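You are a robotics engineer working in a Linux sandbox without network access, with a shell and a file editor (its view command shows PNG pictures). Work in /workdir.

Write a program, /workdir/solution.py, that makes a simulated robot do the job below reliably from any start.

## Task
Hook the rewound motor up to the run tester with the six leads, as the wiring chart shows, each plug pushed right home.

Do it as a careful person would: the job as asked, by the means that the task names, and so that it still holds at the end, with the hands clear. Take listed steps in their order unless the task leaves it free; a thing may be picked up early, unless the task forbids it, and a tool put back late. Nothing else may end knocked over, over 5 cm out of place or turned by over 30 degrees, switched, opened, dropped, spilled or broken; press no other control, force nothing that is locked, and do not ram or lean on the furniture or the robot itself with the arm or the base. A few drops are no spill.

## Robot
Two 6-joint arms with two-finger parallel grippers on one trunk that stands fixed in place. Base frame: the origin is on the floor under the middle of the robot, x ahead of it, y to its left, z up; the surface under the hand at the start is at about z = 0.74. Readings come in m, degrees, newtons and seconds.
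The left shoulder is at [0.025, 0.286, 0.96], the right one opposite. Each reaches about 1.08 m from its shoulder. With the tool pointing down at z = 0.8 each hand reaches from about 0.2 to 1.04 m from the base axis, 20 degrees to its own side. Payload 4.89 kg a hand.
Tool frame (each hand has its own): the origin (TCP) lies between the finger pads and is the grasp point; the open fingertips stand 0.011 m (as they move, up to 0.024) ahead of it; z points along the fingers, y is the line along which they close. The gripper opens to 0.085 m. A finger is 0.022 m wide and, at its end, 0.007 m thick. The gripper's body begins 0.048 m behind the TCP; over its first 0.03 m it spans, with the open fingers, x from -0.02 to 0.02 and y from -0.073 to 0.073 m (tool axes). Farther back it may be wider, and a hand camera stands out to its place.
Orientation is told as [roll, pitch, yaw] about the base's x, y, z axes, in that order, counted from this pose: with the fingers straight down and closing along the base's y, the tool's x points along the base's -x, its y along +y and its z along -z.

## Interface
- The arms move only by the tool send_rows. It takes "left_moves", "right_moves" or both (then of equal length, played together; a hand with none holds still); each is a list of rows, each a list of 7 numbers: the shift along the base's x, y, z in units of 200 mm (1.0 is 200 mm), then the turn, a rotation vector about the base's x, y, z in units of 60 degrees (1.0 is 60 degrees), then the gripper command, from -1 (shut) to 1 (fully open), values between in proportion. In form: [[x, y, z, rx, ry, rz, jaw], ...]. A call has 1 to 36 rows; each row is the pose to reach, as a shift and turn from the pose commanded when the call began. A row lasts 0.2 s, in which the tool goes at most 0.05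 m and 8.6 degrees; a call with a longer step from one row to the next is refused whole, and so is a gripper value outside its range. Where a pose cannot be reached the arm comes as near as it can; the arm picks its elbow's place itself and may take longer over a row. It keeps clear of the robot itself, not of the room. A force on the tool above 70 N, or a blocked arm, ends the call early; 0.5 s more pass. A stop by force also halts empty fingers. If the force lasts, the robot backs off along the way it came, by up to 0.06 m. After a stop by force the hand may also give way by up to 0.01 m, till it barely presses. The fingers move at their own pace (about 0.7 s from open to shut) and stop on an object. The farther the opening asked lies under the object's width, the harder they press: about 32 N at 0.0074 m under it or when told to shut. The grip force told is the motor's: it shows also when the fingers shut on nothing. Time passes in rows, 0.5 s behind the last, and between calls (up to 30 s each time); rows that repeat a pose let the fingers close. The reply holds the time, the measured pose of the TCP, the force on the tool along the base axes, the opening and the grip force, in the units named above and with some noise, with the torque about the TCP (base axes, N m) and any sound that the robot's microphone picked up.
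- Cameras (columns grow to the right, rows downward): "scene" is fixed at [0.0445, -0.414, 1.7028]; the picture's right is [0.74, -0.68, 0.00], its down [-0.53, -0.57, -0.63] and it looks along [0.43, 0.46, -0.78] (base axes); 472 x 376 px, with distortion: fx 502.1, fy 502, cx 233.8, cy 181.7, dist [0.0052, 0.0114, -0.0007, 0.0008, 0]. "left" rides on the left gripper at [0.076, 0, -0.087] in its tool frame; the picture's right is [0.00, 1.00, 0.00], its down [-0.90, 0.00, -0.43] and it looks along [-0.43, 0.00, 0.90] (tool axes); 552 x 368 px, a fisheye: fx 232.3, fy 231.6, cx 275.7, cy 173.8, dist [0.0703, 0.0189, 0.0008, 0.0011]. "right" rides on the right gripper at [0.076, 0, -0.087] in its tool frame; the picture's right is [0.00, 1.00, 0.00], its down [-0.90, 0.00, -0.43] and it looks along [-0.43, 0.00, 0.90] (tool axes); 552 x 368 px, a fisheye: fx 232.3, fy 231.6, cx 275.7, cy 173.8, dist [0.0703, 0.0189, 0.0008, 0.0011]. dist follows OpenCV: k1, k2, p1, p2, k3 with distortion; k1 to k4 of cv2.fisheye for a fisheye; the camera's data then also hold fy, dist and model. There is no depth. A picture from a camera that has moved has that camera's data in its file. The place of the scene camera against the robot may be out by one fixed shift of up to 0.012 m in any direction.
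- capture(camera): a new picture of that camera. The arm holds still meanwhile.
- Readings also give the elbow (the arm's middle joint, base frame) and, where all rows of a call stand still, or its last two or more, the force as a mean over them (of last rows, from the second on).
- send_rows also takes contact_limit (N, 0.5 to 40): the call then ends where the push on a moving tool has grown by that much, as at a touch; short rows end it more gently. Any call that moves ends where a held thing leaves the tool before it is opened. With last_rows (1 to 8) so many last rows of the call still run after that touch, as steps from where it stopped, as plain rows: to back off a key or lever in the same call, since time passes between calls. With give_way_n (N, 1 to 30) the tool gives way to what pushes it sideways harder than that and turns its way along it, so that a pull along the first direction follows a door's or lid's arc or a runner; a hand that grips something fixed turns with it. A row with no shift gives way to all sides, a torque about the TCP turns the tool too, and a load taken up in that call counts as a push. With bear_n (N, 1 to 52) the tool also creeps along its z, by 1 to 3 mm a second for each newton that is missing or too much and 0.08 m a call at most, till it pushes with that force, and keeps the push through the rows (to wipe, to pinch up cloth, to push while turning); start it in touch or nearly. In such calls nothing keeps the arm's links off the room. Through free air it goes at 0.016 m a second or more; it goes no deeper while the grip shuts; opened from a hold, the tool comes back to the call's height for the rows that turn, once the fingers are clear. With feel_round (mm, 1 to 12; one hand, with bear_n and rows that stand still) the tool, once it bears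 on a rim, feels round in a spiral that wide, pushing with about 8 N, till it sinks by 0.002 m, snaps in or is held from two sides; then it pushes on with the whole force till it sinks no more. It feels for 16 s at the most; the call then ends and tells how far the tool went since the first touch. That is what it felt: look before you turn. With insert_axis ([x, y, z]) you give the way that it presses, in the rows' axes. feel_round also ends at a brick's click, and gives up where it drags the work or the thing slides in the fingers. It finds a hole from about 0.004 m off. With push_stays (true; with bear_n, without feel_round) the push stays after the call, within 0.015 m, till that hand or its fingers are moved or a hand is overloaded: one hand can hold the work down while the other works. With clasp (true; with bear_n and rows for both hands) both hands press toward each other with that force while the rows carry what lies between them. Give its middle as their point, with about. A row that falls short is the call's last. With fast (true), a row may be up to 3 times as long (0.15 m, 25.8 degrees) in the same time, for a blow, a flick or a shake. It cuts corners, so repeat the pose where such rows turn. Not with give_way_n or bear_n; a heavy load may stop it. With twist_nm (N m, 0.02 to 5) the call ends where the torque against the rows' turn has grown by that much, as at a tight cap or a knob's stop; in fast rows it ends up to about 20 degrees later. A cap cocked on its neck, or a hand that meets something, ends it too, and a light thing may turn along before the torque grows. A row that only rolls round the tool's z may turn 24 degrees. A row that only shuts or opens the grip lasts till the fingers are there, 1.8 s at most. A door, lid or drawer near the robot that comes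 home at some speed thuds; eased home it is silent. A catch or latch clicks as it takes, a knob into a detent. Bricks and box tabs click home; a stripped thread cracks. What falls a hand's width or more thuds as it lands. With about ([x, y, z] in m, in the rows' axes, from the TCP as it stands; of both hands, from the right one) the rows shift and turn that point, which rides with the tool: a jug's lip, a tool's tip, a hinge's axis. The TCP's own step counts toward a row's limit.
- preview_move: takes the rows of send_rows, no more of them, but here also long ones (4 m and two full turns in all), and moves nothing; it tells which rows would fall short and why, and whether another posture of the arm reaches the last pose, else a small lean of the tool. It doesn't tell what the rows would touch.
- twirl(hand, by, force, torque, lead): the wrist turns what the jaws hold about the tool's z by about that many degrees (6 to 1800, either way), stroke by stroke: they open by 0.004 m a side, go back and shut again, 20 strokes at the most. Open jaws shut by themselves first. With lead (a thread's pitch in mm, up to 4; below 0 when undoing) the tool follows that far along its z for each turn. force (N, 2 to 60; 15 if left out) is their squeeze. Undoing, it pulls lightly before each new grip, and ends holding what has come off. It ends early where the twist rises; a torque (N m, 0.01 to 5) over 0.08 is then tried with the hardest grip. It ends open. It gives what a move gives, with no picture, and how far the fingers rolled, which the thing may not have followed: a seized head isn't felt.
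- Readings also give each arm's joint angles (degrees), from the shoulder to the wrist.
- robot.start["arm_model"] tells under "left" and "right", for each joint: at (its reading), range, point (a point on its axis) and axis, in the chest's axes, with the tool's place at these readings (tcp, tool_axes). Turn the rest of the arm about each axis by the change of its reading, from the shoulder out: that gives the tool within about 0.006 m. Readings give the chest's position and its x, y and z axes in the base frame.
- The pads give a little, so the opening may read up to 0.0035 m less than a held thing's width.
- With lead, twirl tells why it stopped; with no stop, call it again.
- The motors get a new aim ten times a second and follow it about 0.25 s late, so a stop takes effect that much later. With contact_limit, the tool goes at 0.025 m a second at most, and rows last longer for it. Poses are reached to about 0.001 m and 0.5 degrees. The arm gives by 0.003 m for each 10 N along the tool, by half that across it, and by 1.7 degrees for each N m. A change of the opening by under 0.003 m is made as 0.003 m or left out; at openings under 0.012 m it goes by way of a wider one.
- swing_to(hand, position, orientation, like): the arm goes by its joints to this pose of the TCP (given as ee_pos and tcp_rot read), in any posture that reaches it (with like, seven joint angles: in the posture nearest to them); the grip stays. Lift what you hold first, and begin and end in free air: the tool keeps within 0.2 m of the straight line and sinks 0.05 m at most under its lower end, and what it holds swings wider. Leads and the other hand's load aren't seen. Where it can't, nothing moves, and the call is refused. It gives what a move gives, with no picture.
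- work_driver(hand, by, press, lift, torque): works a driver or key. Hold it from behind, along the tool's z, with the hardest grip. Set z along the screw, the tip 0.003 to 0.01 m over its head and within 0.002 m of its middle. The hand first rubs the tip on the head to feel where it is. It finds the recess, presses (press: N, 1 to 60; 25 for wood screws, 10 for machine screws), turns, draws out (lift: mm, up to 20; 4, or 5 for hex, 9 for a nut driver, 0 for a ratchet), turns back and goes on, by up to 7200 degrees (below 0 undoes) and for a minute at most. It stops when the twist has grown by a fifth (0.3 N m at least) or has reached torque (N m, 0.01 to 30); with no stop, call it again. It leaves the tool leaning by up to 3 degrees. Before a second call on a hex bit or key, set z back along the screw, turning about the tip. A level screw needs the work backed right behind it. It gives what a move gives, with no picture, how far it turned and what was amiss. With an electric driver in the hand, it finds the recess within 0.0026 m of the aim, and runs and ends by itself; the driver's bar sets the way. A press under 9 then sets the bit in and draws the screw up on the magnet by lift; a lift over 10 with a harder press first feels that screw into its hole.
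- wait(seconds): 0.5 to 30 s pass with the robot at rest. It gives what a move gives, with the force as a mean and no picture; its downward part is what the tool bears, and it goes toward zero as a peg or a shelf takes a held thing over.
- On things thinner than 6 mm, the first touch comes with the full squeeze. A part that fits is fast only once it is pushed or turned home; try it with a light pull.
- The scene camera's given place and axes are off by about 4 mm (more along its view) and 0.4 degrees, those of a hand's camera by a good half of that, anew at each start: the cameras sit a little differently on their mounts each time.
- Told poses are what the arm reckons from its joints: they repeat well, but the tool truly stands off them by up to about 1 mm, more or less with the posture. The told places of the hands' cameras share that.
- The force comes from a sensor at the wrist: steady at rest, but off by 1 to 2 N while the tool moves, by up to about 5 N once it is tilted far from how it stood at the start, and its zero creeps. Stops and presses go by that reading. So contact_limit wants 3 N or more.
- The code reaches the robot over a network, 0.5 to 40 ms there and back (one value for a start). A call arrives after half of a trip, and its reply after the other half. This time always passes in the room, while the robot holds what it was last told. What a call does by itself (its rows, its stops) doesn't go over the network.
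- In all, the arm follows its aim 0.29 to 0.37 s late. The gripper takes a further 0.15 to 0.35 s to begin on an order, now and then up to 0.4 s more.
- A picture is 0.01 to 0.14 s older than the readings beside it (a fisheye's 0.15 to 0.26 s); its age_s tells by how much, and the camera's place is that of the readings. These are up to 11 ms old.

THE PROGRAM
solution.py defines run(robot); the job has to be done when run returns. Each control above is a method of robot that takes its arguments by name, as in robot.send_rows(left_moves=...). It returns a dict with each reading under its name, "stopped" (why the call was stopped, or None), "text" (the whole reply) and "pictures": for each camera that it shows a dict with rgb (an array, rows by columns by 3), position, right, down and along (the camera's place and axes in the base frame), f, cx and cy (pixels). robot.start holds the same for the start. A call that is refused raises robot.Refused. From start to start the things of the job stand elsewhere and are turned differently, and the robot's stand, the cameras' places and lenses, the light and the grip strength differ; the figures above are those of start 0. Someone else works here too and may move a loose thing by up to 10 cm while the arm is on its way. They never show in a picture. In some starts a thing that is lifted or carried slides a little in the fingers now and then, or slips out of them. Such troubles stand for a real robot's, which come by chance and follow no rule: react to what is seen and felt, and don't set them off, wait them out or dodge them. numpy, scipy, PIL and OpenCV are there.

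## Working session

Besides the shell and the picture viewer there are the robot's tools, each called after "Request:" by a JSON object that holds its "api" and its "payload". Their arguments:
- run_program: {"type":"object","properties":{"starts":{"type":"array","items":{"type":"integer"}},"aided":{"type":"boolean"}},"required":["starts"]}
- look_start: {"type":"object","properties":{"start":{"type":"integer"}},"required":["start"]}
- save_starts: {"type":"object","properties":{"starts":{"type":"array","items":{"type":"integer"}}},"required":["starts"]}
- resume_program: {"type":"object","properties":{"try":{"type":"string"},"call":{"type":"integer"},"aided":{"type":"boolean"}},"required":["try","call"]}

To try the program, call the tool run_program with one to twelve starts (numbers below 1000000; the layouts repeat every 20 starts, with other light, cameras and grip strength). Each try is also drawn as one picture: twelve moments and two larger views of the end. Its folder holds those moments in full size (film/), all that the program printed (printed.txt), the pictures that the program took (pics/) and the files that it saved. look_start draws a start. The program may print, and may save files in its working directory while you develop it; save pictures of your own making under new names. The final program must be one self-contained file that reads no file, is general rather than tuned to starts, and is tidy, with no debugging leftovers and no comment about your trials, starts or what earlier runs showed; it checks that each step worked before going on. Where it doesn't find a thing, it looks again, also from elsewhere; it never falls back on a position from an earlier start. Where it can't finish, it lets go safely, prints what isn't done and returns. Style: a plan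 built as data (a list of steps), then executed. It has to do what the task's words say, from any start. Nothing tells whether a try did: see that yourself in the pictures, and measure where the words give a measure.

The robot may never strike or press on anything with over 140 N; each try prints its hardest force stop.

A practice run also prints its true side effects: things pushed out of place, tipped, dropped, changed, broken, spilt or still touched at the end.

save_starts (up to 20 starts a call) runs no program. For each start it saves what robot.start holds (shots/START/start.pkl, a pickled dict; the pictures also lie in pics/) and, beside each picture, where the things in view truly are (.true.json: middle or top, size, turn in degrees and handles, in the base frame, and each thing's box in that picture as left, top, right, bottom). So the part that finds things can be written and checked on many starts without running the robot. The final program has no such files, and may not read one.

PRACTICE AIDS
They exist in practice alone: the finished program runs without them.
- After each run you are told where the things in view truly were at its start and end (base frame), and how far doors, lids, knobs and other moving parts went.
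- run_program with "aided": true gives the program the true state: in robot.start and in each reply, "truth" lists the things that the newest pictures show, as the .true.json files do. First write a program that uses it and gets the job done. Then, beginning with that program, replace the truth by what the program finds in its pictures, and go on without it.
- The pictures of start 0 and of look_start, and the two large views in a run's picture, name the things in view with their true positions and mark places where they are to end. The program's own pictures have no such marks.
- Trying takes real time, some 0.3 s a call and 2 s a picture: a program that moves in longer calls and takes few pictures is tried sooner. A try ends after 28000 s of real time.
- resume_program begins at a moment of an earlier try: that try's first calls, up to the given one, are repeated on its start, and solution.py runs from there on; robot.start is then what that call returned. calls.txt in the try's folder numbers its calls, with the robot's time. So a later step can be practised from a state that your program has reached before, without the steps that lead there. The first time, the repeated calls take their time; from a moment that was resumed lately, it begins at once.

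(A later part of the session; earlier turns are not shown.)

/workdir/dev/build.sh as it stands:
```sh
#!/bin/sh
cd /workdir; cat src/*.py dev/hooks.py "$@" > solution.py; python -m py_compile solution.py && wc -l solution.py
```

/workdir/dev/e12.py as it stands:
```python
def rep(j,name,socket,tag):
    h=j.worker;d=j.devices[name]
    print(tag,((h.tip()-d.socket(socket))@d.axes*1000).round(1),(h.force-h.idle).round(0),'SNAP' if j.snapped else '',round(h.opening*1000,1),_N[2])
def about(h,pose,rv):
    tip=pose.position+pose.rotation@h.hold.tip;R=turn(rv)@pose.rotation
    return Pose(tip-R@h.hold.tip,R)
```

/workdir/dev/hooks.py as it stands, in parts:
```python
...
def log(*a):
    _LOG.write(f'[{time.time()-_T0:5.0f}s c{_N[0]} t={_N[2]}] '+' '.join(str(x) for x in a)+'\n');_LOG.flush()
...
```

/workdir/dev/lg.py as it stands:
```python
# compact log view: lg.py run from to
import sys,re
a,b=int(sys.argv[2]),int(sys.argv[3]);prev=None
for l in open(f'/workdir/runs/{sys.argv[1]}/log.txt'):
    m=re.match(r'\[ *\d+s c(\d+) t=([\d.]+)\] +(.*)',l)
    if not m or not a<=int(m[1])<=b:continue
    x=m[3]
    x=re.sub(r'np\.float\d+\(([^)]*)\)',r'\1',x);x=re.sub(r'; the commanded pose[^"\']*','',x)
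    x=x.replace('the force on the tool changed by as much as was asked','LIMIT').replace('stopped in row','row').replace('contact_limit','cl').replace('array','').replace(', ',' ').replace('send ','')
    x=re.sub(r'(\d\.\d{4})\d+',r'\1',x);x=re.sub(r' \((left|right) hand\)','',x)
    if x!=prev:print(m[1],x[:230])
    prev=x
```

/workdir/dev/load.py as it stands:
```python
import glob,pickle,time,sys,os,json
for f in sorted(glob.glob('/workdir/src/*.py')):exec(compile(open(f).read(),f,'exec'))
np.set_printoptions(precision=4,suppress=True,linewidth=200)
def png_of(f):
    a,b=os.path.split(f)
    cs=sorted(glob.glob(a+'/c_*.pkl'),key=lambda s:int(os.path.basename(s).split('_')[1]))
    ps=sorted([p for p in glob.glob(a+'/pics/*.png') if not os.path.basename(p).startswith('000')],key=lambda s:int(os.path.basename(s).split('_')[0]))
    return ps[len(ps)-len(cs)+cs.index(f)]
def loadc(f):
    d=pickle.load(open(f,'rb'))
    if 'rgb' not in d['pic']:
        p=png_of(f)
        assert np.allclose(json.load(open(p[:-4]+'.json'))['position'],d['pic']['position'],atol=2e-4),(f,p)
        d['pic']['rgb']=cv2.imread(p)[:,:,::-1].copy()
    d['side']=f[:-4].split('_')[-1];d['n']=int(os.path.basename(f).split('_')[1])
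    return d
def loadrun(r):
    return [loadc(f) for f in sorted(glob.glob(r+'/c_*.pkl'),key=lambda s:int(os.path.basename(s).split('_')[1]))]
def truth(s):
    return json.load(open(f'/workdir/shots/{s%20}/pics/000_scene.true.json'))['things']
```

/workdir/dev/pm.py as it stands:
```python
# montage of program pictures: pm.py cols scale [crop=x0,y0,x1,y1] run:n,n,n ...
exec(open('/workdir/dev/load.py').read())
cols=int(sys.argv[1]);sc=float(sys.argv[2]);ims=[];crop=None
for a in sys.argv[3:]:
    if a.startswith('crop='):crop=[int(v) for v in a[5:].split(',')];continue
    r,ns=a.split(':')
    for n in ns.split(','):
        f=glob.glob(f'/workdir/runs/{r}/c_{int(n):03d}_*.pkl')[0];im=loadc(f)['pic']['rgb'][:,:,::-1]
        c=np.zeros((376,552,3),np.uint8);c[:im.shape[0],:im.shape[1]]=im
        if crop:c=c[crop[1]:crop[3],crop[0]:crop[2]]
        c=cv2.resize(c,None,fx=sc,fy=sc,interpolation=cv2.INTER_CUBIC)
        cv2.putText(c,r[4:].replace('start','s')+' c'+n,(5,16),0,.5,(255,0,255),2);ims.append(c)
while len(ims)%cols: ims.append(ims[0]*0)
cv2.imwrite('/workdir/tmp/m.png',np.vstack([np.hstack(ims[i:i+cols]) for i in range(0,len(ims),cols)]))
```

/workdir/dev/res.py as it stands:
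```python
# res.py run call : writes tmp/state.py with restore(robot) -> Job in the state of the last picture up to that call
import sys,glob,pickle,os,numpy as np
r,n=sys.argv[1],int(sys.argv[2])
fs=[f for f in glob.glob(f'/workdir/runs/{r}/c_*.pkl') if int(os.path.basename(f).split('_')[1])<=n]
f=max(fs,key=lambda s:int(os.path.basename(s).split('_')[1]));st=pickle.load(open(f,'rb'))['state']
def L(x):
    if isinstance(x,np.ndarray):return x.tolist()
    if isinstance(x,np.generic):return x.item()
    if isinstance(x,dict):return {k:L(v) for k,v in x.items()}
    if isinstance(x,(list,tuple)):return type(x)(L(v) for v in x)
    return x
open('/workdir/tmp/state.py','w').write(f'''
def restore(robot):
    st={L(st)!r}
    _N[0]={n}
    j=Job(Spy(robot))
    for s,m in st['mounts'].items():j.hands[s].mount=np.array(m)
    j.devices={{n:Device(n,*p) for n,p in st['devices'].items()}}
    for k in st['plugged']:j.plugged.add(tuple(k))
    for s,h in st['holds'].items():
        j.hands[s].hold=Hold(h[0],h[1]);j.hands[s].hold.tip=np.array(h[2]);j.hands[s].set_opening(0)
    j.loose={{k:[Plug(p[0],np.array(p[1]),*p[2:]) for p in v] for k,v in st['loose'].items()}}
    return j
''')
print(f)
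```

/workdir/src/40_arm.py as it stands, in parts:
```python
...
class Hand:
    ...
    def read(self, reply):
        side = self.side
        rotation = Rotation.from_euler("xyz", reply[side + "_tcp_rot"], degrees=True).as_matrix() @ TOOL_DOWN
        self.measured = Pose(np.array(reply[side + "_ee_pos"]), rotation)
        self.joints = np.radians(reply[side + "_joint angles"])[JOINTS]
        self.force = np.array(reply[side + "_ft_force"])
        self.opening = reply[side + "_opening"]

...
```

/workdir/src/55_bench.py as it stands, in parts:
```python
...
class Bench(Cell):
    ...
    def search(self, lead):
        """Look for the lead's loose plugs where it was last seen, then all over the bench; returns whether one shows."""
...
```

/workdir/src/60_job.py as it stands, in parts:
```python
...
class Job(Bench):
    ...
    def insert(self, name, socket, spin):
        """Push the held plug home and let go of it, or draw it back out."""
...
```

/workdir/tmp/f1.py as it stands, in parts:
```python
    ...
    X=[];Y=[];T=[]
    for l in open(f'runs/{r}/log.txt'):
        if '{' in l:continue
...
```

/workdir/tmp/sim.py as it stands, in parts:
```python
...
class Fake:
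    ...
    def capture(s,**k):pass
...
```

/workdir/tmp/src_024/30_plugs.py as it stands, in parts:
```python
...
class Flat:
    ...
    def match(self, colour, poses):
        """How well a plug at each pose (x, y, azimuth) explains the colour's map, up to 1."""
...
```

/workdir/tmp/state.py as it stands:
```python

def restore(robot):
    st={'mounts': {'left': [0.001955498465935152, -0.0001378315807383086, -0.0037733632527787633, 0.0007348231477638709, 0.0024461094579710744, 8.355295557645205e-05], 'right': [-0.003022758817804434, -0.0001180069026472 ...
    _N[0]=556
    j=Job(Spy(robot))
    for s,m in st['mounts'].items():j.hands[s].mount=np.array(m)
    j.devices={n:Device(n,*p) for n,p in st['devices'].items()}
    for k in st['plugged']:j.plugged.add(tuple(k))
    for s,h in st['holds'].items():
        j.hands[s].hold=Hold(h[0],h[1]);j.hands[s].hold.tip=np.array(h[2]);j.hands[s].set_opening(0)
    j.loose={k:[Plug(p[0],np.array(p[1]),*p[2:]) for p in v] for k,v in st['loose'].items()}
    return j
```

```bash
cd /workdir && python dev/lg.py 028_start57 168 185 | cut -c1-230; python dev/lg.py 024_start38 145 152 | cut -c1-230;  python dev/lg.py 024_start42 126 133 | cut -c1-230; python dev/lg.py 028_start50 230 237 | cut -c1-230; cat dev/ins.py | head -40
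```

```text
168 R3 p=[0.5264 0.0515 1.0428] r=[-0.3 -35.4 -21.5] F=[0.3 0.0 2.1] o=0.0116  
169 R3 p=[0.5614 0.1368 1.0113] r=[-0.2 -35.4 -21.6] F=[0.2 -0.2 1.8] o=0.0116  
170 R3 p=[0.5703 0.1903 0.9755] r=[-0.3 -35.4 -21.5] F=[0.6 -0.3 2.5] o=0.0116  
171 R1 p=[0.5701 0.1905 0.9758] r=[-0.3 -35.4 -21.5] F=[0.5 -0.2 2.4] o=0.0116  
172 R5 p=[0.5703 0.1905 0.9452] r=[0.1 -34.9 -22.3] F=[0.7 0.0 2.6] o=0.0116  
173 cap right
174 R2 p=[0.5722 0.1845 0.9311] r=[0.8 -35.2 -22.7] F=[4.0 2.1 11.3] o=0.0116 {'bear_n': 10 'feel_round': 5} ['the right tool went since the first touch: [0.002 -0.0057 -0.0097]']
175 R1 p=[0.5723 0.1847 0.9311] r=[0.3 -35.0 -22.4] F=[0.3 -0.5 7.7] o=0.0116  
176 R1 p=[0.5718 0.1847 0.9312] r=[0.3 -35.0 -22.4] F=[1.4 0.7 4.8] o=0.0116  
176 tip [ 2.2 -5.6 -9.2] 2.2
177 R1 p=[0.5718 0.1847 0.9312] r=[0.3 -35.0 -22.4] F=[0.2 -0.7 10.7] o=0.0116  
177 tip [ 2.2 -5.6 -9.2] 8.1
178 R1 p=[0.5721 0.1845 0.9306] r=[0.4 -35.2 -22.4] F=[1.5 -2.4 16.4] o=0.0116  
178 tip [ 2.7 -5.8 -9.8] 13.8
179 R1 p=[0.5723 0.1846 0.9304] r=[0.2 -35.0 -22.3] F=[1.1 0.5 5.2] o=0.0116  
180 R2 p=[0.5721 0.1842 0.9321] r=[0.1 -34.9 -22.3] F=[0.5 0.4 1.8] o=0.0116  
180 pull 0.8
181 R1 p=[0.5723 0.1847 0.9314] r=[0.2 -35.0 -22.3] F=[0.2 0.3 2.4] o=0.0116  
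182 cap right
183 R6 p=[0.5726 0.1838 0.9559] r=[0.1 -35.0 -22.3] F=[0.1 0.1 1.6] o=0.0116  
183 SETBACK ('red',) the plug did not go home 
184 cap scene
185 R36 p=[0.4468 -0.404 0.8561] r=[0.3 55.4 110.0] F=[0.5 0.2 0.8] o=0.0116  
145 R3 p=[0.6373 0.2124 0.9754] r=[-0.1 -35.3 -9.8] F=[1.2 2.8 -3.2] o=0.0115  
146 R2 p=[0.6374 0.212 0.9754] r=[-0.1 -35.3 -9.8] F=[1.4 2.3 -2.8] o=0.0115  
147 R5 p=[0.6378 0.2116 0.9447] r=[-0.1 -35.3 -9.8] F=[1.7 2.8 -3.0] o=0.0115  
148 cap right
149 R2 p=[0.6426 0.2085 0.9349] r=[0.5 -35.3 -9.7] F=[2.8 6.1 5.0] o=0.0115 {'bear_n': 10 'feel_round': 5} ['the right tool went since the first touch: [0.0048 -0.0028 -0.0074]']
150 cap right
151 R6 p=[0.6418 0.2069 0.9552] r=[-0.2 -35.1 -9.4] F=[1.4 2.6 -3.2] o=0.0115  
151 SETBACK ('red',) the plug did not go home 
152 cap scene
126 R3 p=[0.6036 0.1099 0.9929] r=[-0.6 -34.7 -18.2] F=[0.4 -2.2 -1.1] o=0.0117  
127 R3 p=[0.6082 0.136 0.9751] r=[-0.6 -34.7 -18.2] F=[-0.1 -2.7 -0.3] o=0.0117  
128 R5 p=[0.6081 0.1357 0.9455] r=[0.4 -35.1 -18.8] F=[0.2 -2.5 -0.5] o=0.0117  
129 cap right
130 R2 p=[0.6086 0.1296 0.9373] r=[0.8 -35.8 -18.0] F=[4.1 -1.1 7.1] o=0.0121 {'bear_n': 10 'feel_round': 5} ['the right tool went since the first touch: [0.0004 -0.0062 -0.0046]']
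131 cap right
132 R6 p=[0.6078 0.1289 0.9575] r=[0.2 -35.2 -17.5] F=[0.1 -2.2 -1.1] o=0.0117  
132 SETBACK ('red',) the plug did not go home 
133 cap scene
230 R3 p=[0.7202 0.2099 0.9751] r=[0.0 -35.2 -19.4] F=[0.4 -0.3 0.6] o=0.0117  
231 R2 p=[0.7202 0.2098 0.9751] r=[0.0 -35.2 -19.4] F=[0.1 -0.6 1.2] o=0.0117  
232 R5 p=[0.7206 0.2103 0.9454] r=[0.0 -35.2 -19.4] F=[0.8 -0.4 0.8] o=0.0117  
233 cap right
234 R2 p=[0.7253 0.2072 0.938] r=[0.9 -35.2 -19.2] F=[1.3 4.0 8.8] o=0.0117 {'bear_n': 10 'feel_round': 5} ['the right tool went since the first touch: [0.0048 -0.003 -0.0046]']
235 R1 p=[0.7254 0.2074 0.938] r=[0.4 -35.2 -19.0] F=[0.8 0.2 6.1] o=0.0117  
236 R1 p=[0.7255 0.2074 0.938] r=[0.3 -35.1 -18.9] F=[0.6 0.2 4.5] o=0.0117  
237 cap right
# insertion statistics: ins.py run
import sys,re,glob,numpy as np
for f in sorted(glob.glob(f'/workdir/runs/{sys.argv[1]}*/log.txt')):
    print('##',f.split('/')[3]);cur=None;L=[]
    for l in open(f):
        m=re.match(r'\[ *\d+s c(\d+) t=([\d.]+)\] +(.*)',l)
        if not m:continue
        x=m[3];t=float(m[2])
        if '=====' in x:name=' '.join(x.split()[1:])[5:];rc=''
        if x.startswith('grasp'):g=re.search(r'tilt (\d+) spin (\S+) skew (\S+)',x).groups()
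        if x.startswith('recheck'):rc=re.sub(r"[\[\]',]|recheck \w+",'',re.sub(r'(\.\d)\d+',r'\1',x));rc=re.sub(' +',' ',rc)
        if 'feel_round' in x:
            w=re.search(r'first touch: \[(.*?)\]',x);cur=dict(c=m[1],n=name,g=g,dt=t-tp,w=(np.array(eval(w[1]))*1000).round(1) if w else None,ok='sank' in x,tips=[],rc=rc,snap=None,o=[]);L.append(cur)
        if cur and x.startswith('tip'):
            v=[float(a) for a in re.findall(r'-?\d+\.?\d*',x)];cur['tips'].append(v)
        if cur and 'heard: snap' in x and cur['snap'] is None:cur['snap']=len(cur['tips'])
        tp=t
    for c in L:
        T=np.array(c['tips']) if c['tips'] else None;ax=0 if 'tester' in c['n'] else 2
        print(c['c'],c['n'][:14].ljust(14),'t%s s%s k%s'%c['g'],'feel %2.0fs'%c['dt'],'ok' if c['ok'] else 'NO',T[0,:3] if T is not None else c['w'],
              '' if T is None else 'Fmax %.0f end %.1f'%(T[:,3].max(),abs(T[-1,ax])),'' if c['snap'] is not None else 'NOSNAP','|',c['rc'] if len(sys.argv)>2 else '')
```

```bash
cd /workdir && for r in 028_start57 024_start38 024_start42 028_start50; do python dev/ins.py $r | head -4; done; cat src/10_head.py | sed -n 1,127p
```

```text
## 028_start57
119 tester red     t45 s20 k0 feel  6s ok [12.9  1.3  1.4] Fmax 17 end 17.4  | 
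174 motor red      t55 s15 k-10 feel 18s NO [ 2.2 -5.6 -9.2] Fmax 14 end 9.8 NOSNAP | 
251 motor red      t55 s15 k0 feel  5s ok [-1.8  1.7 -4.5] Fmax 14 end 16.5  | 
## 024_start38
99 tester red     t45 s10 k0 feel  5s ok [13.1 -0.2 -0.7] Fmax 18 end 18.1  | 
149 motor red      t55 s15 k-10 feel 18s NO [ 4.8 -2.8 -7.4]  NOSNAP | 
193 motor red      t55 s15 k-10 feel  5s ok [ 0.3 -0.9 -8.3] Fmax 16 end 13.9  | 
## 024_start42
78 tester red     t45 s30 k0 feel  7s ok [12.8 -0.1 -0.8] Fmax 26 end 13.9  | 
130 motor red      t55 s15 k-10 feel 18s NO [ 0.4 -6.2 -4.6]  NOSNAP | 
174 motor red      t55 s15 k-10 feel  5s ok [ 0.7 -0.8 -9.4] Fmax 15 end 15.5  | 
## 028_start50
83 tester red     t45 s10 k-30 feel  5s ok [ 9.2 -0.6 -0.5] Fmax 25 end 12.1  | 
234 motor red      t55 s15 k-20 feel 18s NO [ 4.8 -3.  -4.6]  NOSNAP | 
284 motor red      t45 s15 k-20 feel 11s ok [  1.5  -1.  -10. ] Fmax 17 end 16.6  | 
"""Hook the motor up to the run tester with the six leads."""
import re
from collections import Counter, namedtuple
from contextlib import suppress
from itertools import product

import cv2
import numpy as np
from scipy.optimize import least_squares
from scipy.spatial.transform import Rotation

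# ---------------------------------------------------------------- the things of the job (metres)

TABLE = 0.74
PLUG_RADIUS, PIN, BODY, TAIL = 0.006, 0.016, 0.028, 0.010
CORD = 0.004
DISC_RADIUS = 0.009
COLOURS = ("red", "yellow", "green", "blue", "white")

# The wiring chart.
Lead = namedtuple("Lead", "colour motor tester")
LEADS = {
    "red": Lead("red", "U", "L1"),
    "yellow": Lead("yellow", "V", "L2"),
    "blue": Lead("blue", "W", "L3"),
    "green": Lead("green", "EARTH", "PE"),
    "first white": Lead("white", "P1", "T1"),
    "second white": Lead("white", "P2", "T2"),
}

# A device's frame: origin amid its sockets, x away from the robot, y to the left.
# Sockets are name: (x, y, colour); boxes are (x from, x to, y from, y to, height).
Model = namedtuple("Model", "height inward sockets boxes")
MODELS = {
    "motor": Model(
        0.1515, (0, 0, -1),
        {"U": (-0.023, 0.042, "red"), "V": (-0.023, 0.0, "yellow"), "W": (-0.023, -0.042, "blue"),
         "EARTH": (0.023, 0.042, "green"), "P1": (0.023, 0.0, "white"), "P2": (0.023, -0.042, "white")},
        ((-0.046, 0.056, -0.067, 0.067, 0.151), (-0.066, 0.072, -0.118, 0.082, 0.125),
         (-0.008, 0.014, 0.082, 0.122, 0.075))),
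    "tester": Model(
        0.051, (1, 0, 0),
        {"L1": (0, 0.090, "red"), "L2": (0, 0.054, "yellow"), "L3": (0, 0.018, "blue"),
         "PE": (0, -0.018, "green"), "T1": (0, -0.054, "white"), "T2": (0, -0.090, "white")},
        ((0.0, 0.14, -0.114, 0.114, 0.12),)),
}

# ---------------------------------------------------------------- geometry

UP = np.array([0.0, 0.0, 1.0])


def unit(v):
    v = np.asarray(v, float)
    return v / np.linalg.norm(v)


def heading(degrees):
    return np.array([np.cos(np.radians(degrees)), np.sin(np.radians(degrees)), 0.0])


def bearing(v):
    return float(np.degrees(np.arctan2(v[1], v[0])))


def wrap(degrees):
    return (degrees + 180.0) % 360.0 - 180.0


def turn(vector):
    """The rotation matrix of a rotation vector in radians."""
    return cv2.Rodrigues(np.asarray(vector, float))[0]


def turn_between(a, b):
    """The rotation vector, in radians, that takes orientation a to orientation b."""
    return Rotation.from_matrix(b @ a.T).as_rotvec()


def tool_frame(z, towards_x):
    z = unit(z)
    x = unit(towards_x - z * (towards_x @ z))
    return np.column_stack([x, np.cross(z, x), z])


class Device:
    """The motor or the tester, standing on the table at (x, y) and turned by yaw degrees."""

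    def __init__(self, name, x, y, yaw):
        self.name, self.model = name, MODELS[name]
        self.pose = np.array([x, y, yaw], float)
        self.origin = np.array([x, y, TABLE])
        self.axes = np.column_stack([heading(yaw), heading(yaw + 90), UP])
        self.inward = self.axes @ self.model.inward
        across = self.axes[:, 1]
        self.face_axes = across, np.cross(self.inward, across)

    def point(self, x, y, height=0.0):
        return self.origin + self.axes @ (x, y, height)

    def socket(self, name):
        x, y, _ = self.model.sockets[name]
        return self.point(x, y, self.model.height)

    def corners(self):
        return [np.array([self.point(x, y, z) for x in b[:2] for y in b[2:4] for z in (0, b[4])])
                for b in self.model.boxes]

    def distance(self, points):
        """The distance of each point from the device's boxes."""
        local = (np.atleast_2d(points) - self.origin) @ self.axes
        gaps = [np.maximum(np.maximum((b[0], b[2], -1) - local, local - (b[1], b[3], b[4])), 0)
                for b in self.model.boxes]
        return np.min([np.linalg.norm(g, axis=1) for g in gaps], axis=0)

    def hides(self, points, eye, margin=0.003):
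        """Which of the points the device covers, seen from the eye."""
        local = (points - self.origin) @ self.axes
        sight = (eye - points) @ self.axes + 1e-9
        hidden = False
        for b in self.model.boxes:
            low = (np.array([b[0], b[2], -1]) - margin - local) / sight
            high = (np.array([b[1], b[3], b[4]]) + margin - local) / sight
            enter, leave = np.minimum(low, high).max(-1), np.maximum(low, high).min(-1)
            hidden = hidden | ((enter < leave) & (leave > 0) & (enter < 1))
        return hidden
```

```bash
cd /workdir && cat > dev/multi.py <<'EOF'
# multi.py run:call[:extra] ... -> tmp/state.py with restore(robot) -> (job, extra), chosen by the robot's time
import sys,subprocess,re
out=[];tab={}
for i,a in enumerate(sys.argv[1:]):
    r,n,*x=a.split(':')
    subprocess.run(['python','dev/res.py',r,n],check=True)
    out.append(open('tmp/state.py').read().replace('def restore(',f'def restore{i}('))
    t=[float(m[1]) for l in open(f'runs/{r}/log.txt') if (m:=re.match(r'\[ *\d+s c%s t=([\d.]+)\]'%n,l))][0]
    tab[t]=(i,x)
out.append(f'''
def restore(robot):
    tab={tab!r};i,x=tab[min(tab,key=lambda t:abs(t-robot.start['t']))]
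    return globals()['restore%d'%i](robot),x
''')
open('tmp/state.py','w').write('\n'.join(out));print(tab)
EOF
python dev/multi.py 028_start57:172:red:U:15 024_start38:147:red:U:15 024_start42:128:red:U:15 028_start50:232:red:U:15
cat > tmp/x.py <<'EOF'
def run(robot):
    j,(lead,socket,spin)=restore(robot);j.worker.lead=lead
    try:j.insert('motor',socket,float(spin));print('HOME')
    except Setback as e:print(e)
    j.robot.capture(camera='scene')
EOF
grep -n "c17[0-3] " runs/028_start57/log.txt | head -3 | cut -c1-100; ls runs/028_start57/c_1[4-7]*; ls runs/024_start38/c_1[2-4]* runs/024_start42/c_1[0-2]*  runs/028_start50/c_2[0-3]?_*
```

```text
/workdir/runs/028_start57/c_156_right.pkl
/workdir/runs/024_start38/c_133_right.pkl
/workdir/runs/024_start42/c_114_right.pkl
/workdir/runs/028_start50/c_215_right.pkl
{239.9: (0, ['red', 'U', '15']), 197.6: (1, ['red', 'U', '15']), 174.3: (2, ['red', 'U', '15']), 340.1: (3, ['red', 'U', '15'])}
215:[  358s c170 t=237.3]   send R3 p=[0.5703, 0.1903, 0.9755] r=[-0.3, -35.4, -21.5] F=[0.6, -0.3, 
216:[  359s c171 t=238.2]   send R1 p=[0.5701, 0.1905, 0.9758] r=[-0.3, -35.4, -21.5] F=[0.5, -0.2, 
217:[  362s c172 t=239.9]   send R5 p=[0.5703, 0.1905, 0.9452] r=[0.1, -34.9, -22.3] F=[0.7, 0.0, 2.
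runs/028_start57/c_144_left.pkl
runs/028_start57/c_149_right.pkl
runs/028_start57/c_156_right.pkl
runs/028_start57/c_173_right.pkl
runs/024_start38/c_121_left.pkl
runs/024_start38/c_126_right.pkl
runs/024_start38/c_133_right.pkl
runs/024_start38/c_148_right.pkl
runs/024_start42/c_1004_right.pkl
runs/024_start42/c_1010_left.pkl
runs/024_start42/c_1015_right.pkl
runs/024_start42/c_1019_right.pkl
runs/024_start42/c_1022_right.pkl
runs/024_start42/c_1029_right.pkl
runs/024_start42/c_102_left.pkl
runs/024_start42/c_1043_right.pkl
runs/024_start42/c_1052_right.pkl
runs/024_start42/c_1057_left.pkl
runs/024_start42/c_1064_left.pkl
runs/024_start42/c_107_right.pkl
runs/024_start42/c_1084_right.pkl
runs/024_start42/c_1091_right.pkl
runs/024_start42/c_1108_scene.pkl
runs/024_start42/c_1111_right.pkl
runs/024_start42/c_1118_right.pkl
runs/024_start42/c_1120_right.pkl
runs/024_start42/c_1144_right.pkl
runs/024_start42/c_114_right.pkl
runs/024_start42/c_1151_left.pkl
runs/024_start42/c_1156_right.pkl
runs/024_start42/c_1159_right.pkl
runs/024_start42/c_1166_right.pkl
runs/024_start42/c_1180_right.pkl
runs/024_start42/c_1208_right.pkl
runs/024_start42/c_1213_left.pkl
runs/024_start42/c_1218_right.pkl
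runs/024_start42/c_1221_right.pkl
runs/024_start42/c_1225_right.pkl
runs/024_start42/c_1230_right.pkl
runs/024_start42/c_1235_right.pkl
runs/024_start42/c_1240_right.pkl
runs/024_start42/c_1247_left.pkl
runs/024_start42/c_1250_left.pkl
runs/024_start42/c_1253_left.pkl
runs/024_start42/c_1258_right.pkl
runs/024_start42/c_1265_right.pkl
runs/024_start42/c_1278_left.pkl
runs/024_start42/c_1283_right.pkl
runs/024_start42/c_1292_scene.pkl
runs/024_start42/c_1297_left.pkl
runs/024_start42/c_129_right.pkl
runs/028_start50/c_208_right.pkl
runs/028_start50/c_215_right.pkl
runs/028_start50/c_233_right.pkl
runs/028_start50/c_237_right.pkl
runs/028_start50/c_239_scene.pkl
```

```bash
cd /workdir && sh dev/build.sh tmp/state.py dev/e12.py tmp/x.py
```

```text
1836 solution.py
```

Request:
{"api": "resume_program", "payload": {"try": "028_start57", "call": 172}}

```text
start 57: the program ran to its end; ended at 322 s after 64 calls; force stops 0; side effects: test lead1 a is still touched; picture: runs/030_start57/film.png
truly, at the start (base frame, m): red lead middle [0.442, -0.302, 0.743]; red plug middle [0.465, -0.161, 0.746], turned -179.0 degrees; red plug middle [0.48, -0.151, 0.746], turned 170.0 degrees; yellow lead middle [0.413, 0.174, 0.742]; yellow plug middle [0.401, 0.023, 0.746], turned -12.0 degrees; yellow plug middle [0.362, 0.032, 0.746], turned 169.0 degrees; blue lead middle [0.656, -0.405, 0.742]; blue plug middle [0.54, -0.502, 0.746], turned -58.0 degrees; blue plug middle [0.518, -0.468, 0.746], turned 123.0 degrees; green lead middle [0.476, 0.125, 0.742]; green plug middle [0.497, -0.025, 0.746], turned 0.0 degrees; green plug middle [0.457, -0.025, 0.746], turned -179.0 degrees; white lead middle [0.416, -0.217, 0.743]; white plug middle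 [0.384, -0.072, 0.746], turned -169.0 degrees; white plug middle [0.407, -0.067, 0.746], turned -171.0 degrees; white lead middle [0.571, 0.455, 0.742]
truly, at the end (base frame, m): red lead middle [0.536, 0.123, 0.83]; red plug middle [0.59, 0.185, 0.937], turned 180.0 degrees; red plug middle [0.562, -0.033, 0.792], turned 78.0 degrees; yellow lead middle [0.413, 0.174, 0.742]; yellow plug middle [0.401, 0.023, 0.746], turned -12.0 degrees; yellow plug middle [0.362, 0.032, 0.746], turned 169.0 degrees; blue lead middle [0.656, -0.405, 0.742]; blue plug middle [0.54, -0.502, 0.746], turned -58.0 degrees; blue plug middle [0.518, -0.469, 0.746], turned 122.0 degrees; green lead middle [0.476, 0.125, 0.742]; green plug middle [0.497, -0.025, 0.746], turned 0.0 degrees; green plug middle [0.457, -0.025, 0.746], turned -179.0 degrees; white lead middle [0.471, -0.196, 0.742]; white plug middle [0.378, -0.073, 0.746], turned 28.0 degrees; white plug middle [0.414, -0.06, 0.746], turned 37.0 degrees; white lead middle [0.571, 0.455, 0.742]
the plug did not go home
```

```bash
cd /workdir; grep -E "TAPS|feel|tip|pull|WOB" runs/030_start57/log.txt | cut -c1-330; python dev/lg.py 030_start57 173 184 | cut -c1-200
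```

```text
[  513s c224 t=295.3]    TAPS [-0.4 -0.  -0.1  0.1 -0.   0.1  0.3  0.4  0.1  0.4  0.6  0.6  0.9  0.6  0.9  0.7  0.8  1.   1.   1.1  1.2  1.3  1.1  1.3  1.5] [2.  3.4]
[  564s c226 t=313.9]   send R2 p=[0.578, 0.1893, 0.9302] r=[0.8, -35.0, -22.2] F=[1.6, 3.5, 10.0] o=0.0116 {'bear_n': 10, 'feel_round': 5} ['the right tool went since the first touch: [0.0045, -0.0039, -0.0089]']
[  567s c228 t=315.6]    tip [  7.9  -0.1 -10.2] 2.3
[  568s c229 t=316.5]    tip [  7.9  -0.2 -10.2] 8.3
[  569s c230 t=317.4]    tip [  8.6   0.2 -10.9] 13.9
[  573s c232 t=319.4]    pull 0.5
173 R3 p=[0.5703 0.1903 0.9452] r=[0.1 -34.9 -21.8] F=[0.4 0.2 2.7] o=0.0116  
174 cap right
175 R3 p=[0.57 0.1903 0.9407] r=[0.3 -35.3 -21.9] F=[0.5 -1.4 11.4] o=0.0116  
176 R1 p=[0.5704 0.1902 0.9452] r=[0.1 -34.9 -21.8] F=[0.8 -0.2 1.8] o=0.0116  
177 R3 p=[0.5685 0.1914 0.9404] r=[0.2 -35.2 -21.9] F=[-0.6 -1.2 8.5] o=0.0116  
178 R1 p=[0.5688 0.1913 0.9455] r=[0.1 -34.9 -21.8] F=[0.3 0.3 2.1] o=0.0116  
179 R3 p=[0.5725 0.1902 0.9405] r=[0.2 -35.1 -21.9] F=[-0.2 -0.5 8.1] o=0.0116  
180 R1 p=[0.5726 0.1903 0.9452] r=[0.1 -34.9 -21.8] F=[0.6 -0.1 1.6] o=0.0116  
181 R3 p=[0.5692 0.1892 0.9403] r=[0.2 -35.2 -21.9] F=[0.3 -0.4 8.6] o=0.0116  
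182 R1 p=[0.569 0.1891 0.9452] r=[0.1 -34.9 -21.8] F=[0.2 -0.1 2.4] o=0.0116  
183 R3 p=[0.57 0.1924 0.9404] r=[0.2 -35.2 -21.9] F=[0.4 -1.4 7.5] o=0.0116  
184 R1 p=[0.5702 0.1924 0.9451] r=[0.1 -34.9 -21.8] F=[0.4 0.1 2.3] o=0.0116  
```

```bash
cd /workdir && python dev/lg.py 028_start57 245 253 | cut -c1-200; python dev/pm.py 2 2.5 crop=160,80,400,300 028_start57:156,173,182,250
```

```text
245 R3 p=[0.5124 0.0209 1.053] r=[-0.2 -35.2 -21.7] F=[0.5 0.0 2.2] o=0.0119  
246 R3 p=[0.5503 0.1075 1.0231] r=[-0.2 -35.2 -21.7] F=[0.5 -0.5 2.7] o=0.0119  
247 R3 p=[0.5701 0.1905 0.976] r=[-0.2 -35.2 -21.7] F=[0.6 -0.2 2.2] o=0.0119  
248 R2 p=[0.5702 0.1903 0.9758] r=[-0.2 -35.1 -21.7] F=[0.6 -0.6 2.3] o=0.0119  
249 R5 p=[0.5701 0.1904 0.9447] r=[-0.2 -35.1 -21.7] F=[0.7 0.0 2.5] o=0.0116  
250 cap right
251 R2 p=[0.5684 0.1925 0.9358] r=[0.2 -35.3 -22.0] F=[1.0 0.1 4.1] o=0.0116 {'bear_n': 10 'feel_round': 5} ['the right tool went since the first touch: [-0.0014 0.0022 -0.0053]' 'row 2: it sank and b
251 tip [-1.8  1.7 -4.5] 1.6
252 R1 p=[0.5683 0.1925 0.9358] r=[0.3 -35.5 -22.1] F=[0.9 -0.9 10.4] o=0.0116  
252 tip [-1.8  1.7 -4.5] 7.9
253 R1 p=[0.5683 0.1926 0.9357] r=[0.3 -35.8 -22.2] F=[0.5 -1.8 16.5] o=0.0116  
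253 tip [-1.5  1.7 -4.5] 14.0
```

View /workdir/tmp/m.png

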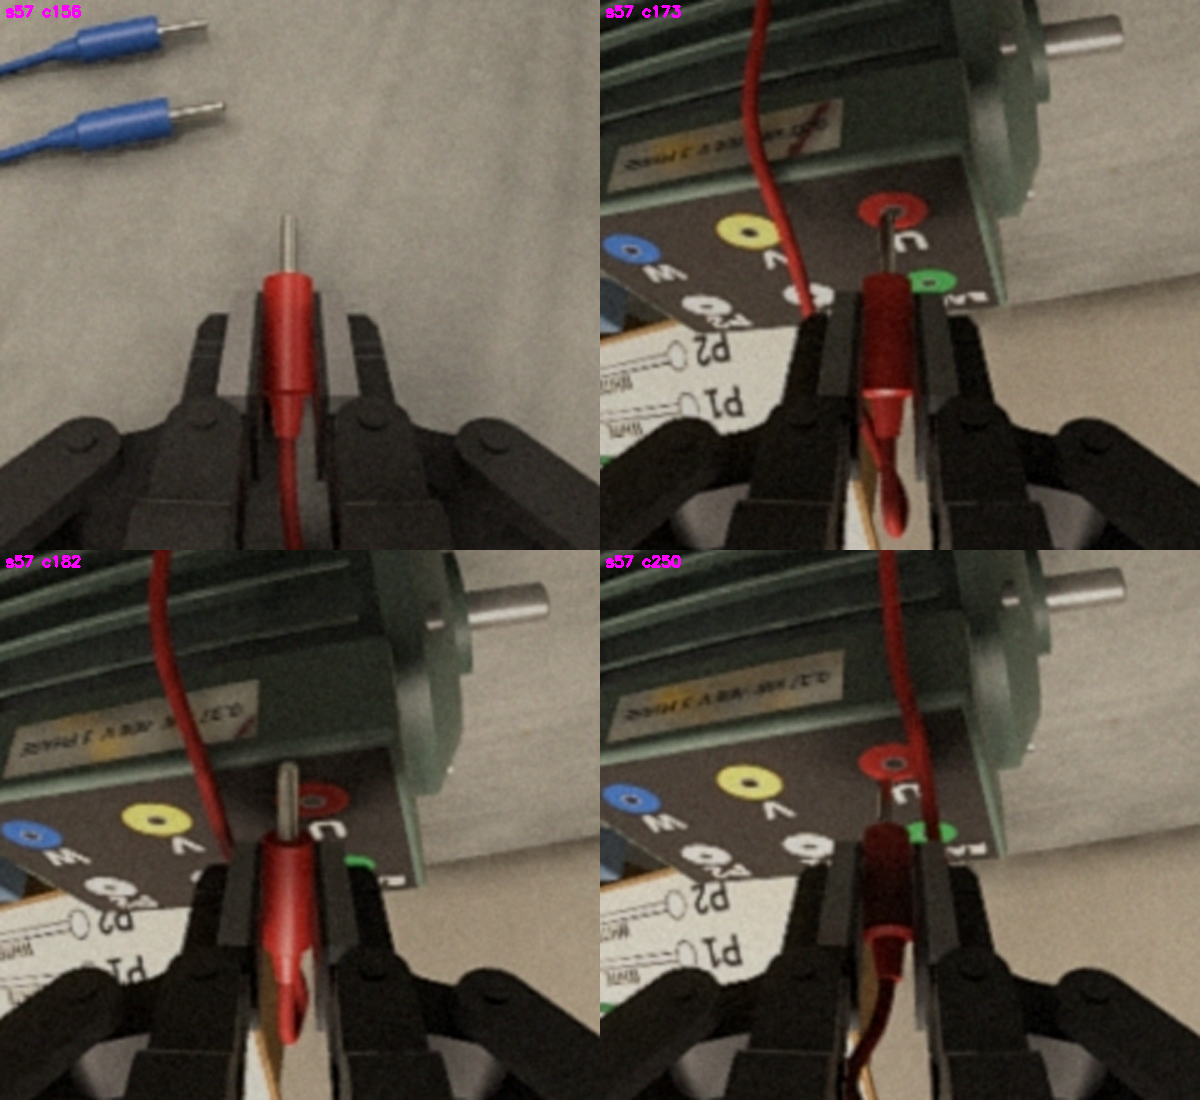

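```bash
cd /workdir && cat tmp/piv3.py; cat dev/load.py; cat src/20_view.py | sed -n 1,75p
```

```text
exec(open('/workdir/dev/load.py').read())
D=pickle.load(open('/workdir/tmp/piv.pkl','rb'))
u=np.arange(-.012,.062,.00025);w=np.arange(-.012,.0121,.00025)
def measure(S):
    def step(profile,lo,hi,k=6):
        c=np.cumsum(profile,0);i=np.arange(k,len(u)-k);d=(c[i+k]-2*c[i]+c[i-k])/k
        d=np.linalg.norm(d,axis=1) if d.ndim>1 else d
        d=np.where((u[i]>lo)&(u[i]<hi),d,-1e9);j=np.argmax(d);return u[i[j]]+.000125,d[j]
    flank=(np.abs(w)>.0028)&(np.abs(w)<.0042)
    front,cf=step(S[:,flank].mean(1),.009,.0185)
    g=S.mean(-1);mid=np.abs(w)<.003
    side=(np.abs(w)>.003)&(np.abs(w)<.0042)
    bg=np.median(g[:,side],axis=1)
    con=np.abs(g[:,mid]-bg[:,None]).mean(1)
    tip,ct=step(con,front-.021,front-.009,8)
    return front,tip,cf,ct
def predicted(h,eye,th):
    # apparent pin length for pivot th (pin up positive)
    G=h.tip-.036*h.pin;pin=np.cos(th)*h.pin-np.sin(th)*h.under;un=np.cos(th)*h.under+np.sin(th)*h.pin
    def U(p):
        r=p-eye;s=((h.tip-eye)@h.under)/(r@h.under);return (h.tip-(eye+s*r))@h.pin
    tip=min(U(G+.036*pin+s*.0016*un) for s in(-1,1));fr=min(U(G+.02*pin+s*.0055*un) for s in(-1,1))
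    return fr-tip
if __name__=='__main__':
  out=[]
  for d in D:
    if d['tip'][0]>40:continue
    h=Hold(d['tilt'],.02);ths=np.radians(np.arange(-30,31));Ls=[predicted(h,d['eye'],t) for t in ths];r=[]
    for S in d['S']:
        f,t,cf,ct=measure(S);k=int(np.argmax(Ls))+1;r.append((np.interp(f-t,Ls[:k],np.degrees(ths[:k])),f*1000,(f-t)*1000,cf,ct))
    out.append((d['tilt'],r[0][0],f"{d['run'][2:3]}{d['run'][8:].replace('t','s')}c{d['c']} {d['name'][:8]} t{d['tilt']} {d['dt']:2.0f}s {'ok' if d['sank'] else 'NO'} un {d['tip'][2]:4.1f} | th {r[0][0]:4.0f} f {r[0][1]:.1f} L {r[0][2]:.1f} c {r[0][3]:.0f} {r[0][4]:.0f} | th {r[1][0]:4.0f}",d['dt'],d['tip'][2]))
  for t in (21,28,35,45,55):
    o=sorted([x for x in out if x[0]==t]);th=np.array([x[1] for x in o]);print('tilt',t,len(o),'median',np.median(th).round(1),'mad',np.median(abs(th-np.median(th))).round(1))
    for x in o:
        if abs(x[1]-np.median(th))>3.5 or x[3]>13 or len(o)<5:print('  ',x[2])
import glob,pickle,time,sys,os,json
for f in sorted(glob.glob('/workdir/src/*.py')):exec(compile(open(f).read(),f,'exec'))
np.set_printoptions(precision=4,suppress=True,linewidth=200)
def png_of(f):
    a,b=os.path.split(f)
    cs=sorted(glob.glob(a+'/c_*.pkl'),key=lambda s:int(os.path.basename(s).split('_')[1]))
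    ps=sorted([p for p in glob.glob(a+'/pics/*.png') if not os.path.basename(p).startswith('000')],key=lambda s:int(os.path.basename(s).split('_')[0]))
    return ps[len(ps)-len(cs)+cs.index(f)]
def loadc(f):
    d=pickle.load(open(f,'rb'))
    if 'rgb' not in d['pic']:
        p=png_of(f)
        assert np.allclose(json.load(open(p[:-4]+'.json'))['position'],d['pic']['position'],atol=2e-4),(f,p)
        d['pic']['rgb']=cv2.imread(p)[:,:,::-1].copy()
    d['side']=f[:-4].split('_')[-1];d['n']=int(os.path.basename(f).split('_')[1])
    return d
def loadrun(r):
    return [loadc(f) for f in sorted(glob.glob(r+'/c_*.pkl'),key=lambda s:int(os.path.basename(s).split('_')[1]))]
def truth(s):
    return json.load(open(f'/workdir/shots/{s%20}/pics/000_scene.true.json'))['things']

# ---------------------------------------------------------------- pictures

class View:
    """A picture and its camera; mount is the camera's measured error (shift, turn) in its own axes."""

    def __init__(self, picture, mount=np.zeros(6), rgb=None):
        self.picture = picture
        told = Rotation.from_matrix(
            np.column_stack([picture["right"], picture["down"], picture["along"]])).as_matrix()
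        self.position = np.asarray(picture["position"]) + told @ mount[:3]
        self.axes = told @ turn(mount[3:])
        self.rgb = white_balanced(picture["rgb"]) if rgb is None else rgb

    def remounted(self, mount):
        return View(self.picture, mount, self.rgb)

    def project(self, points):
        p, k = self.picture, self.picture["dist"]
        x, y, z = np.moveaxis((points - self.position) @ self.axes, -1, 0)
        radius = np.hypot(x, y) + 1e-9
        angle = np.arctan2(radius, z)
        if p["model"] == "fisheye":
            s = angle ** 2
            bent = angle * (1 + s * (k[0] + s * (k[1] + s * (k[2] + s * k[3]))))
        else:
            flat = np.tan(np.minimum(angle, 1.2))
            bent = flat * (1 + flat ** 2 * (k[0] + flat ** 2 * k[1]))
        return np.stack([p["cx"] + p["f"] * bent * x / radius, p["cy"] + p["fy"] * bent * y / radius], -1)

    def sample(self, points):
        """The colours at a two-dimensional array of points; black outside the picture."""
        pixels = self.project(points).astype(np.float32)
        return np.maximum(cv2.remap(self.rgb, pixels[..., 0], pixels[..., 1], cv2.INTER_CUBIC), 0)


class Grid:
    """A level raster: rows run along x, columns along y."""

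    def __init__(self, x_range, y_range, z, step):
        self.xs, self.ys = np.arange(*x_range, step), np.arange(*y_range, step)
        self.z, self.step, self.shape = z, step, (len(self.xs), len(self.ys))

    def points(self):
        x, y = np.meshgrid(self.xs, self.ys, indexing="ij")
        return np.stack([x, y, np.full_like(x, self.z)], -1)

    def pixel(self, points):
        points = np.asarray(points)
        return np.stack([points[..., 1] - self.ys[0], points[..., 0] - self.xs[0]], -1) / self.step

    def point(self, column, row):
        return np.array([self.xs[0] + row * self.step, self.ys[0] + column * self.step, self.z])

    def read(self, image, points):
        pixels = self.pixel(points).astype(np.float32)
        flat = pixels.reshape(-1, pixels.shape[-2], 2)
        return cv2.remap(image, flat[..., 0], flat[..., 1], cv2.INTER_LINEAR).reshape(pixels.shape[:-1])

    def blur(self, image, width):
        return cv2.GaussianBlur(image, (0, 0), width / self.step)

    def disc(self, diameter):
        size = int(diameter / self.step) | 1
        return cv2.getStructuringElement(cv2.MORPH_ELLIPSE, (size, size))


def white_balanced(rgb):
    """The picture scaled so that its many grey surfaces come out neutral."""
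    rgb = rgb.astype(np.float32)
    pixels = rgb[::3, ::3].reshape(-1, 3)
    pixels = pixels[(pixels.min(1) > 70) & (pixels.max(1) < 245)]
    gain = np.ones(3, np.float32)
    for tolerance in (0.25, 0.14, 0.09):
        scaled = pixels * gain
```

```bash
cd /workdir && (python dev/ins.py 023; python dev/ins.py 024; python dev/ins.py 028) | grep motor | awk '{for(i=1;i<=NF;i++){if($i~/^t[0-9]+$/)t=$i; if($i~/^k-?[0-9]+$/)k=$i}; ok=($0~/ NO /)?1:0; n[t" "k]++; m[t" "k]+=ok} END{for(x in n)print x,n[x],m[x]}' | sort
```

```text
t45 k-10 1 0
t45 k-20 1 0
t45 k-30 1 1
t45 k0 1 1
t55 k-10 52 6
t55 k-20 34 2
t55 k-30 4 1
t55 k0 18 1
t55 k10 17 0
t55 k30 1 0
```

```bash
cd /workdir && cat > tmp/miss.py <<'EOF'
exec(open('/workdir/dev/load.py').read())
import re
rows=[]
for f in sorted(glob.glob('/workdir/runs/02[348]_*/log.txt')):
    d=os.path.dirname(f);caps=[];name=None;pick=None
    L=[(int(m[1]),m[2]) for l in open(f) if (m:=re.match(r'\[ *\d+s c(\d+) t=[\d.]+\] +(.*)',l))]
    for i,(c,x) in enumerate(L):
        if '=====' in x:name=' '.join(x.split()[1:])[5:]
        if x.startswith('grasp'):g=re.search(r'tilt (\d+) spin (\S+) skew (\S+)',x).groups();pick='wait'
        if x.startswith('cap right'):
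            last=c
            if pick=='wait':pick=c
        if 'feel_round' in x:
            w=re.search(r'first touch: \[(.*?)\]',x)
            tip=[y for _,y in L[i:i+6] if y.startswith('tip')]
            rows.append(dict(run=d,name=name,g=g,pick=pick,hover=last,ok='sank' in x,went=eval(w[1]) if w else None,tip=[float(a) for a in re.findall(r'-?\d+\.?\d*',tip[0])] if tip else None))
pickle.dump(rows,open('/workdir/tmp/miss.pkl','wb'))
M=[r for r in rows if 'motor' in r['name']]
bad=[r for r in M if not r['ok']];print(len(M),len(bad))
def tile(r,k):
    d=loadc(f"{r['run']}/c_{r[k]:03d}_right.pkl");p=d['pic'];cx,cy=int(p['cx']),int(p['cy'])
    im=cv2.resize(p['rgb'][cy-35:cy+90,cx-32:cx+32],None,fx=2.6,fy=2.6,interpolation=cv2.INTER_CUBIC)
    cv2.putText(im,r['run'].split('start')[1]+' c%d t%s'%(r[k],r['g'][0]),(2,12),0,.45,(255,0,255),1);return im
ims=[np.vstack([tile(r,'pick'),tile(r,'hover')]) for r in bad]
ims=ims[:12];top=np.hstack(ims[:6]);bot=np.hstack(ims[6:12])
cv2.imwrite('/workdir/tmp/m.png',np.vstack([top,bot])[:,:,::-1])
for r in bad:print(r['run'][-11:],r['name'],r['g'],r['hover'],r['went'])
EOF
python tmp/miss.py
```

```text
130 12
024_start28 motor first white ('55', '0', '-10') 610 (-0.0012, -0.0022, -0.0035)
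024_start31 motor red ('55', '0', '-10') 130 (-0.0006, -0.0032, -0.0047)
024_start36 motor green ('55', '0', '-30') 523 (0.0002, 0.0006, -0.0057)
024_start38 motor red ('55', '15', '-10') 148 (0.0048, -0.0028, -0.0074)
024_start42 motor red ('55', '15', '-10') 129 (0.0004, -0.0062, -0.0046)
028_start50 motor red ('55', '15', '-20') 233 (0.0048, -0.003, -0.0046)
028_start50 motor second white ('55', '0', '-20') 1331 (0.003, 0.0039, -0.0042)
028_start50 motor second white ('55', '0', '-10') 1376 (0.0016, -0.0053, -0.0055)
028_start50 motor second white ('45', '0', '0') 1443 (0.0009, -0.0055, -0.0027)
028_start50 motor second white ('55', '0', '0') 1487 (0.0051, -0.0006, -0.0084)
028_start50 motor second white ('45', '0', '-30') 1622 (0.0047, -0.0038, -0.0064)
028_start57 motor red ('55', '15', '-10') 173 (0.002, -0.0057, -0.0097)
```

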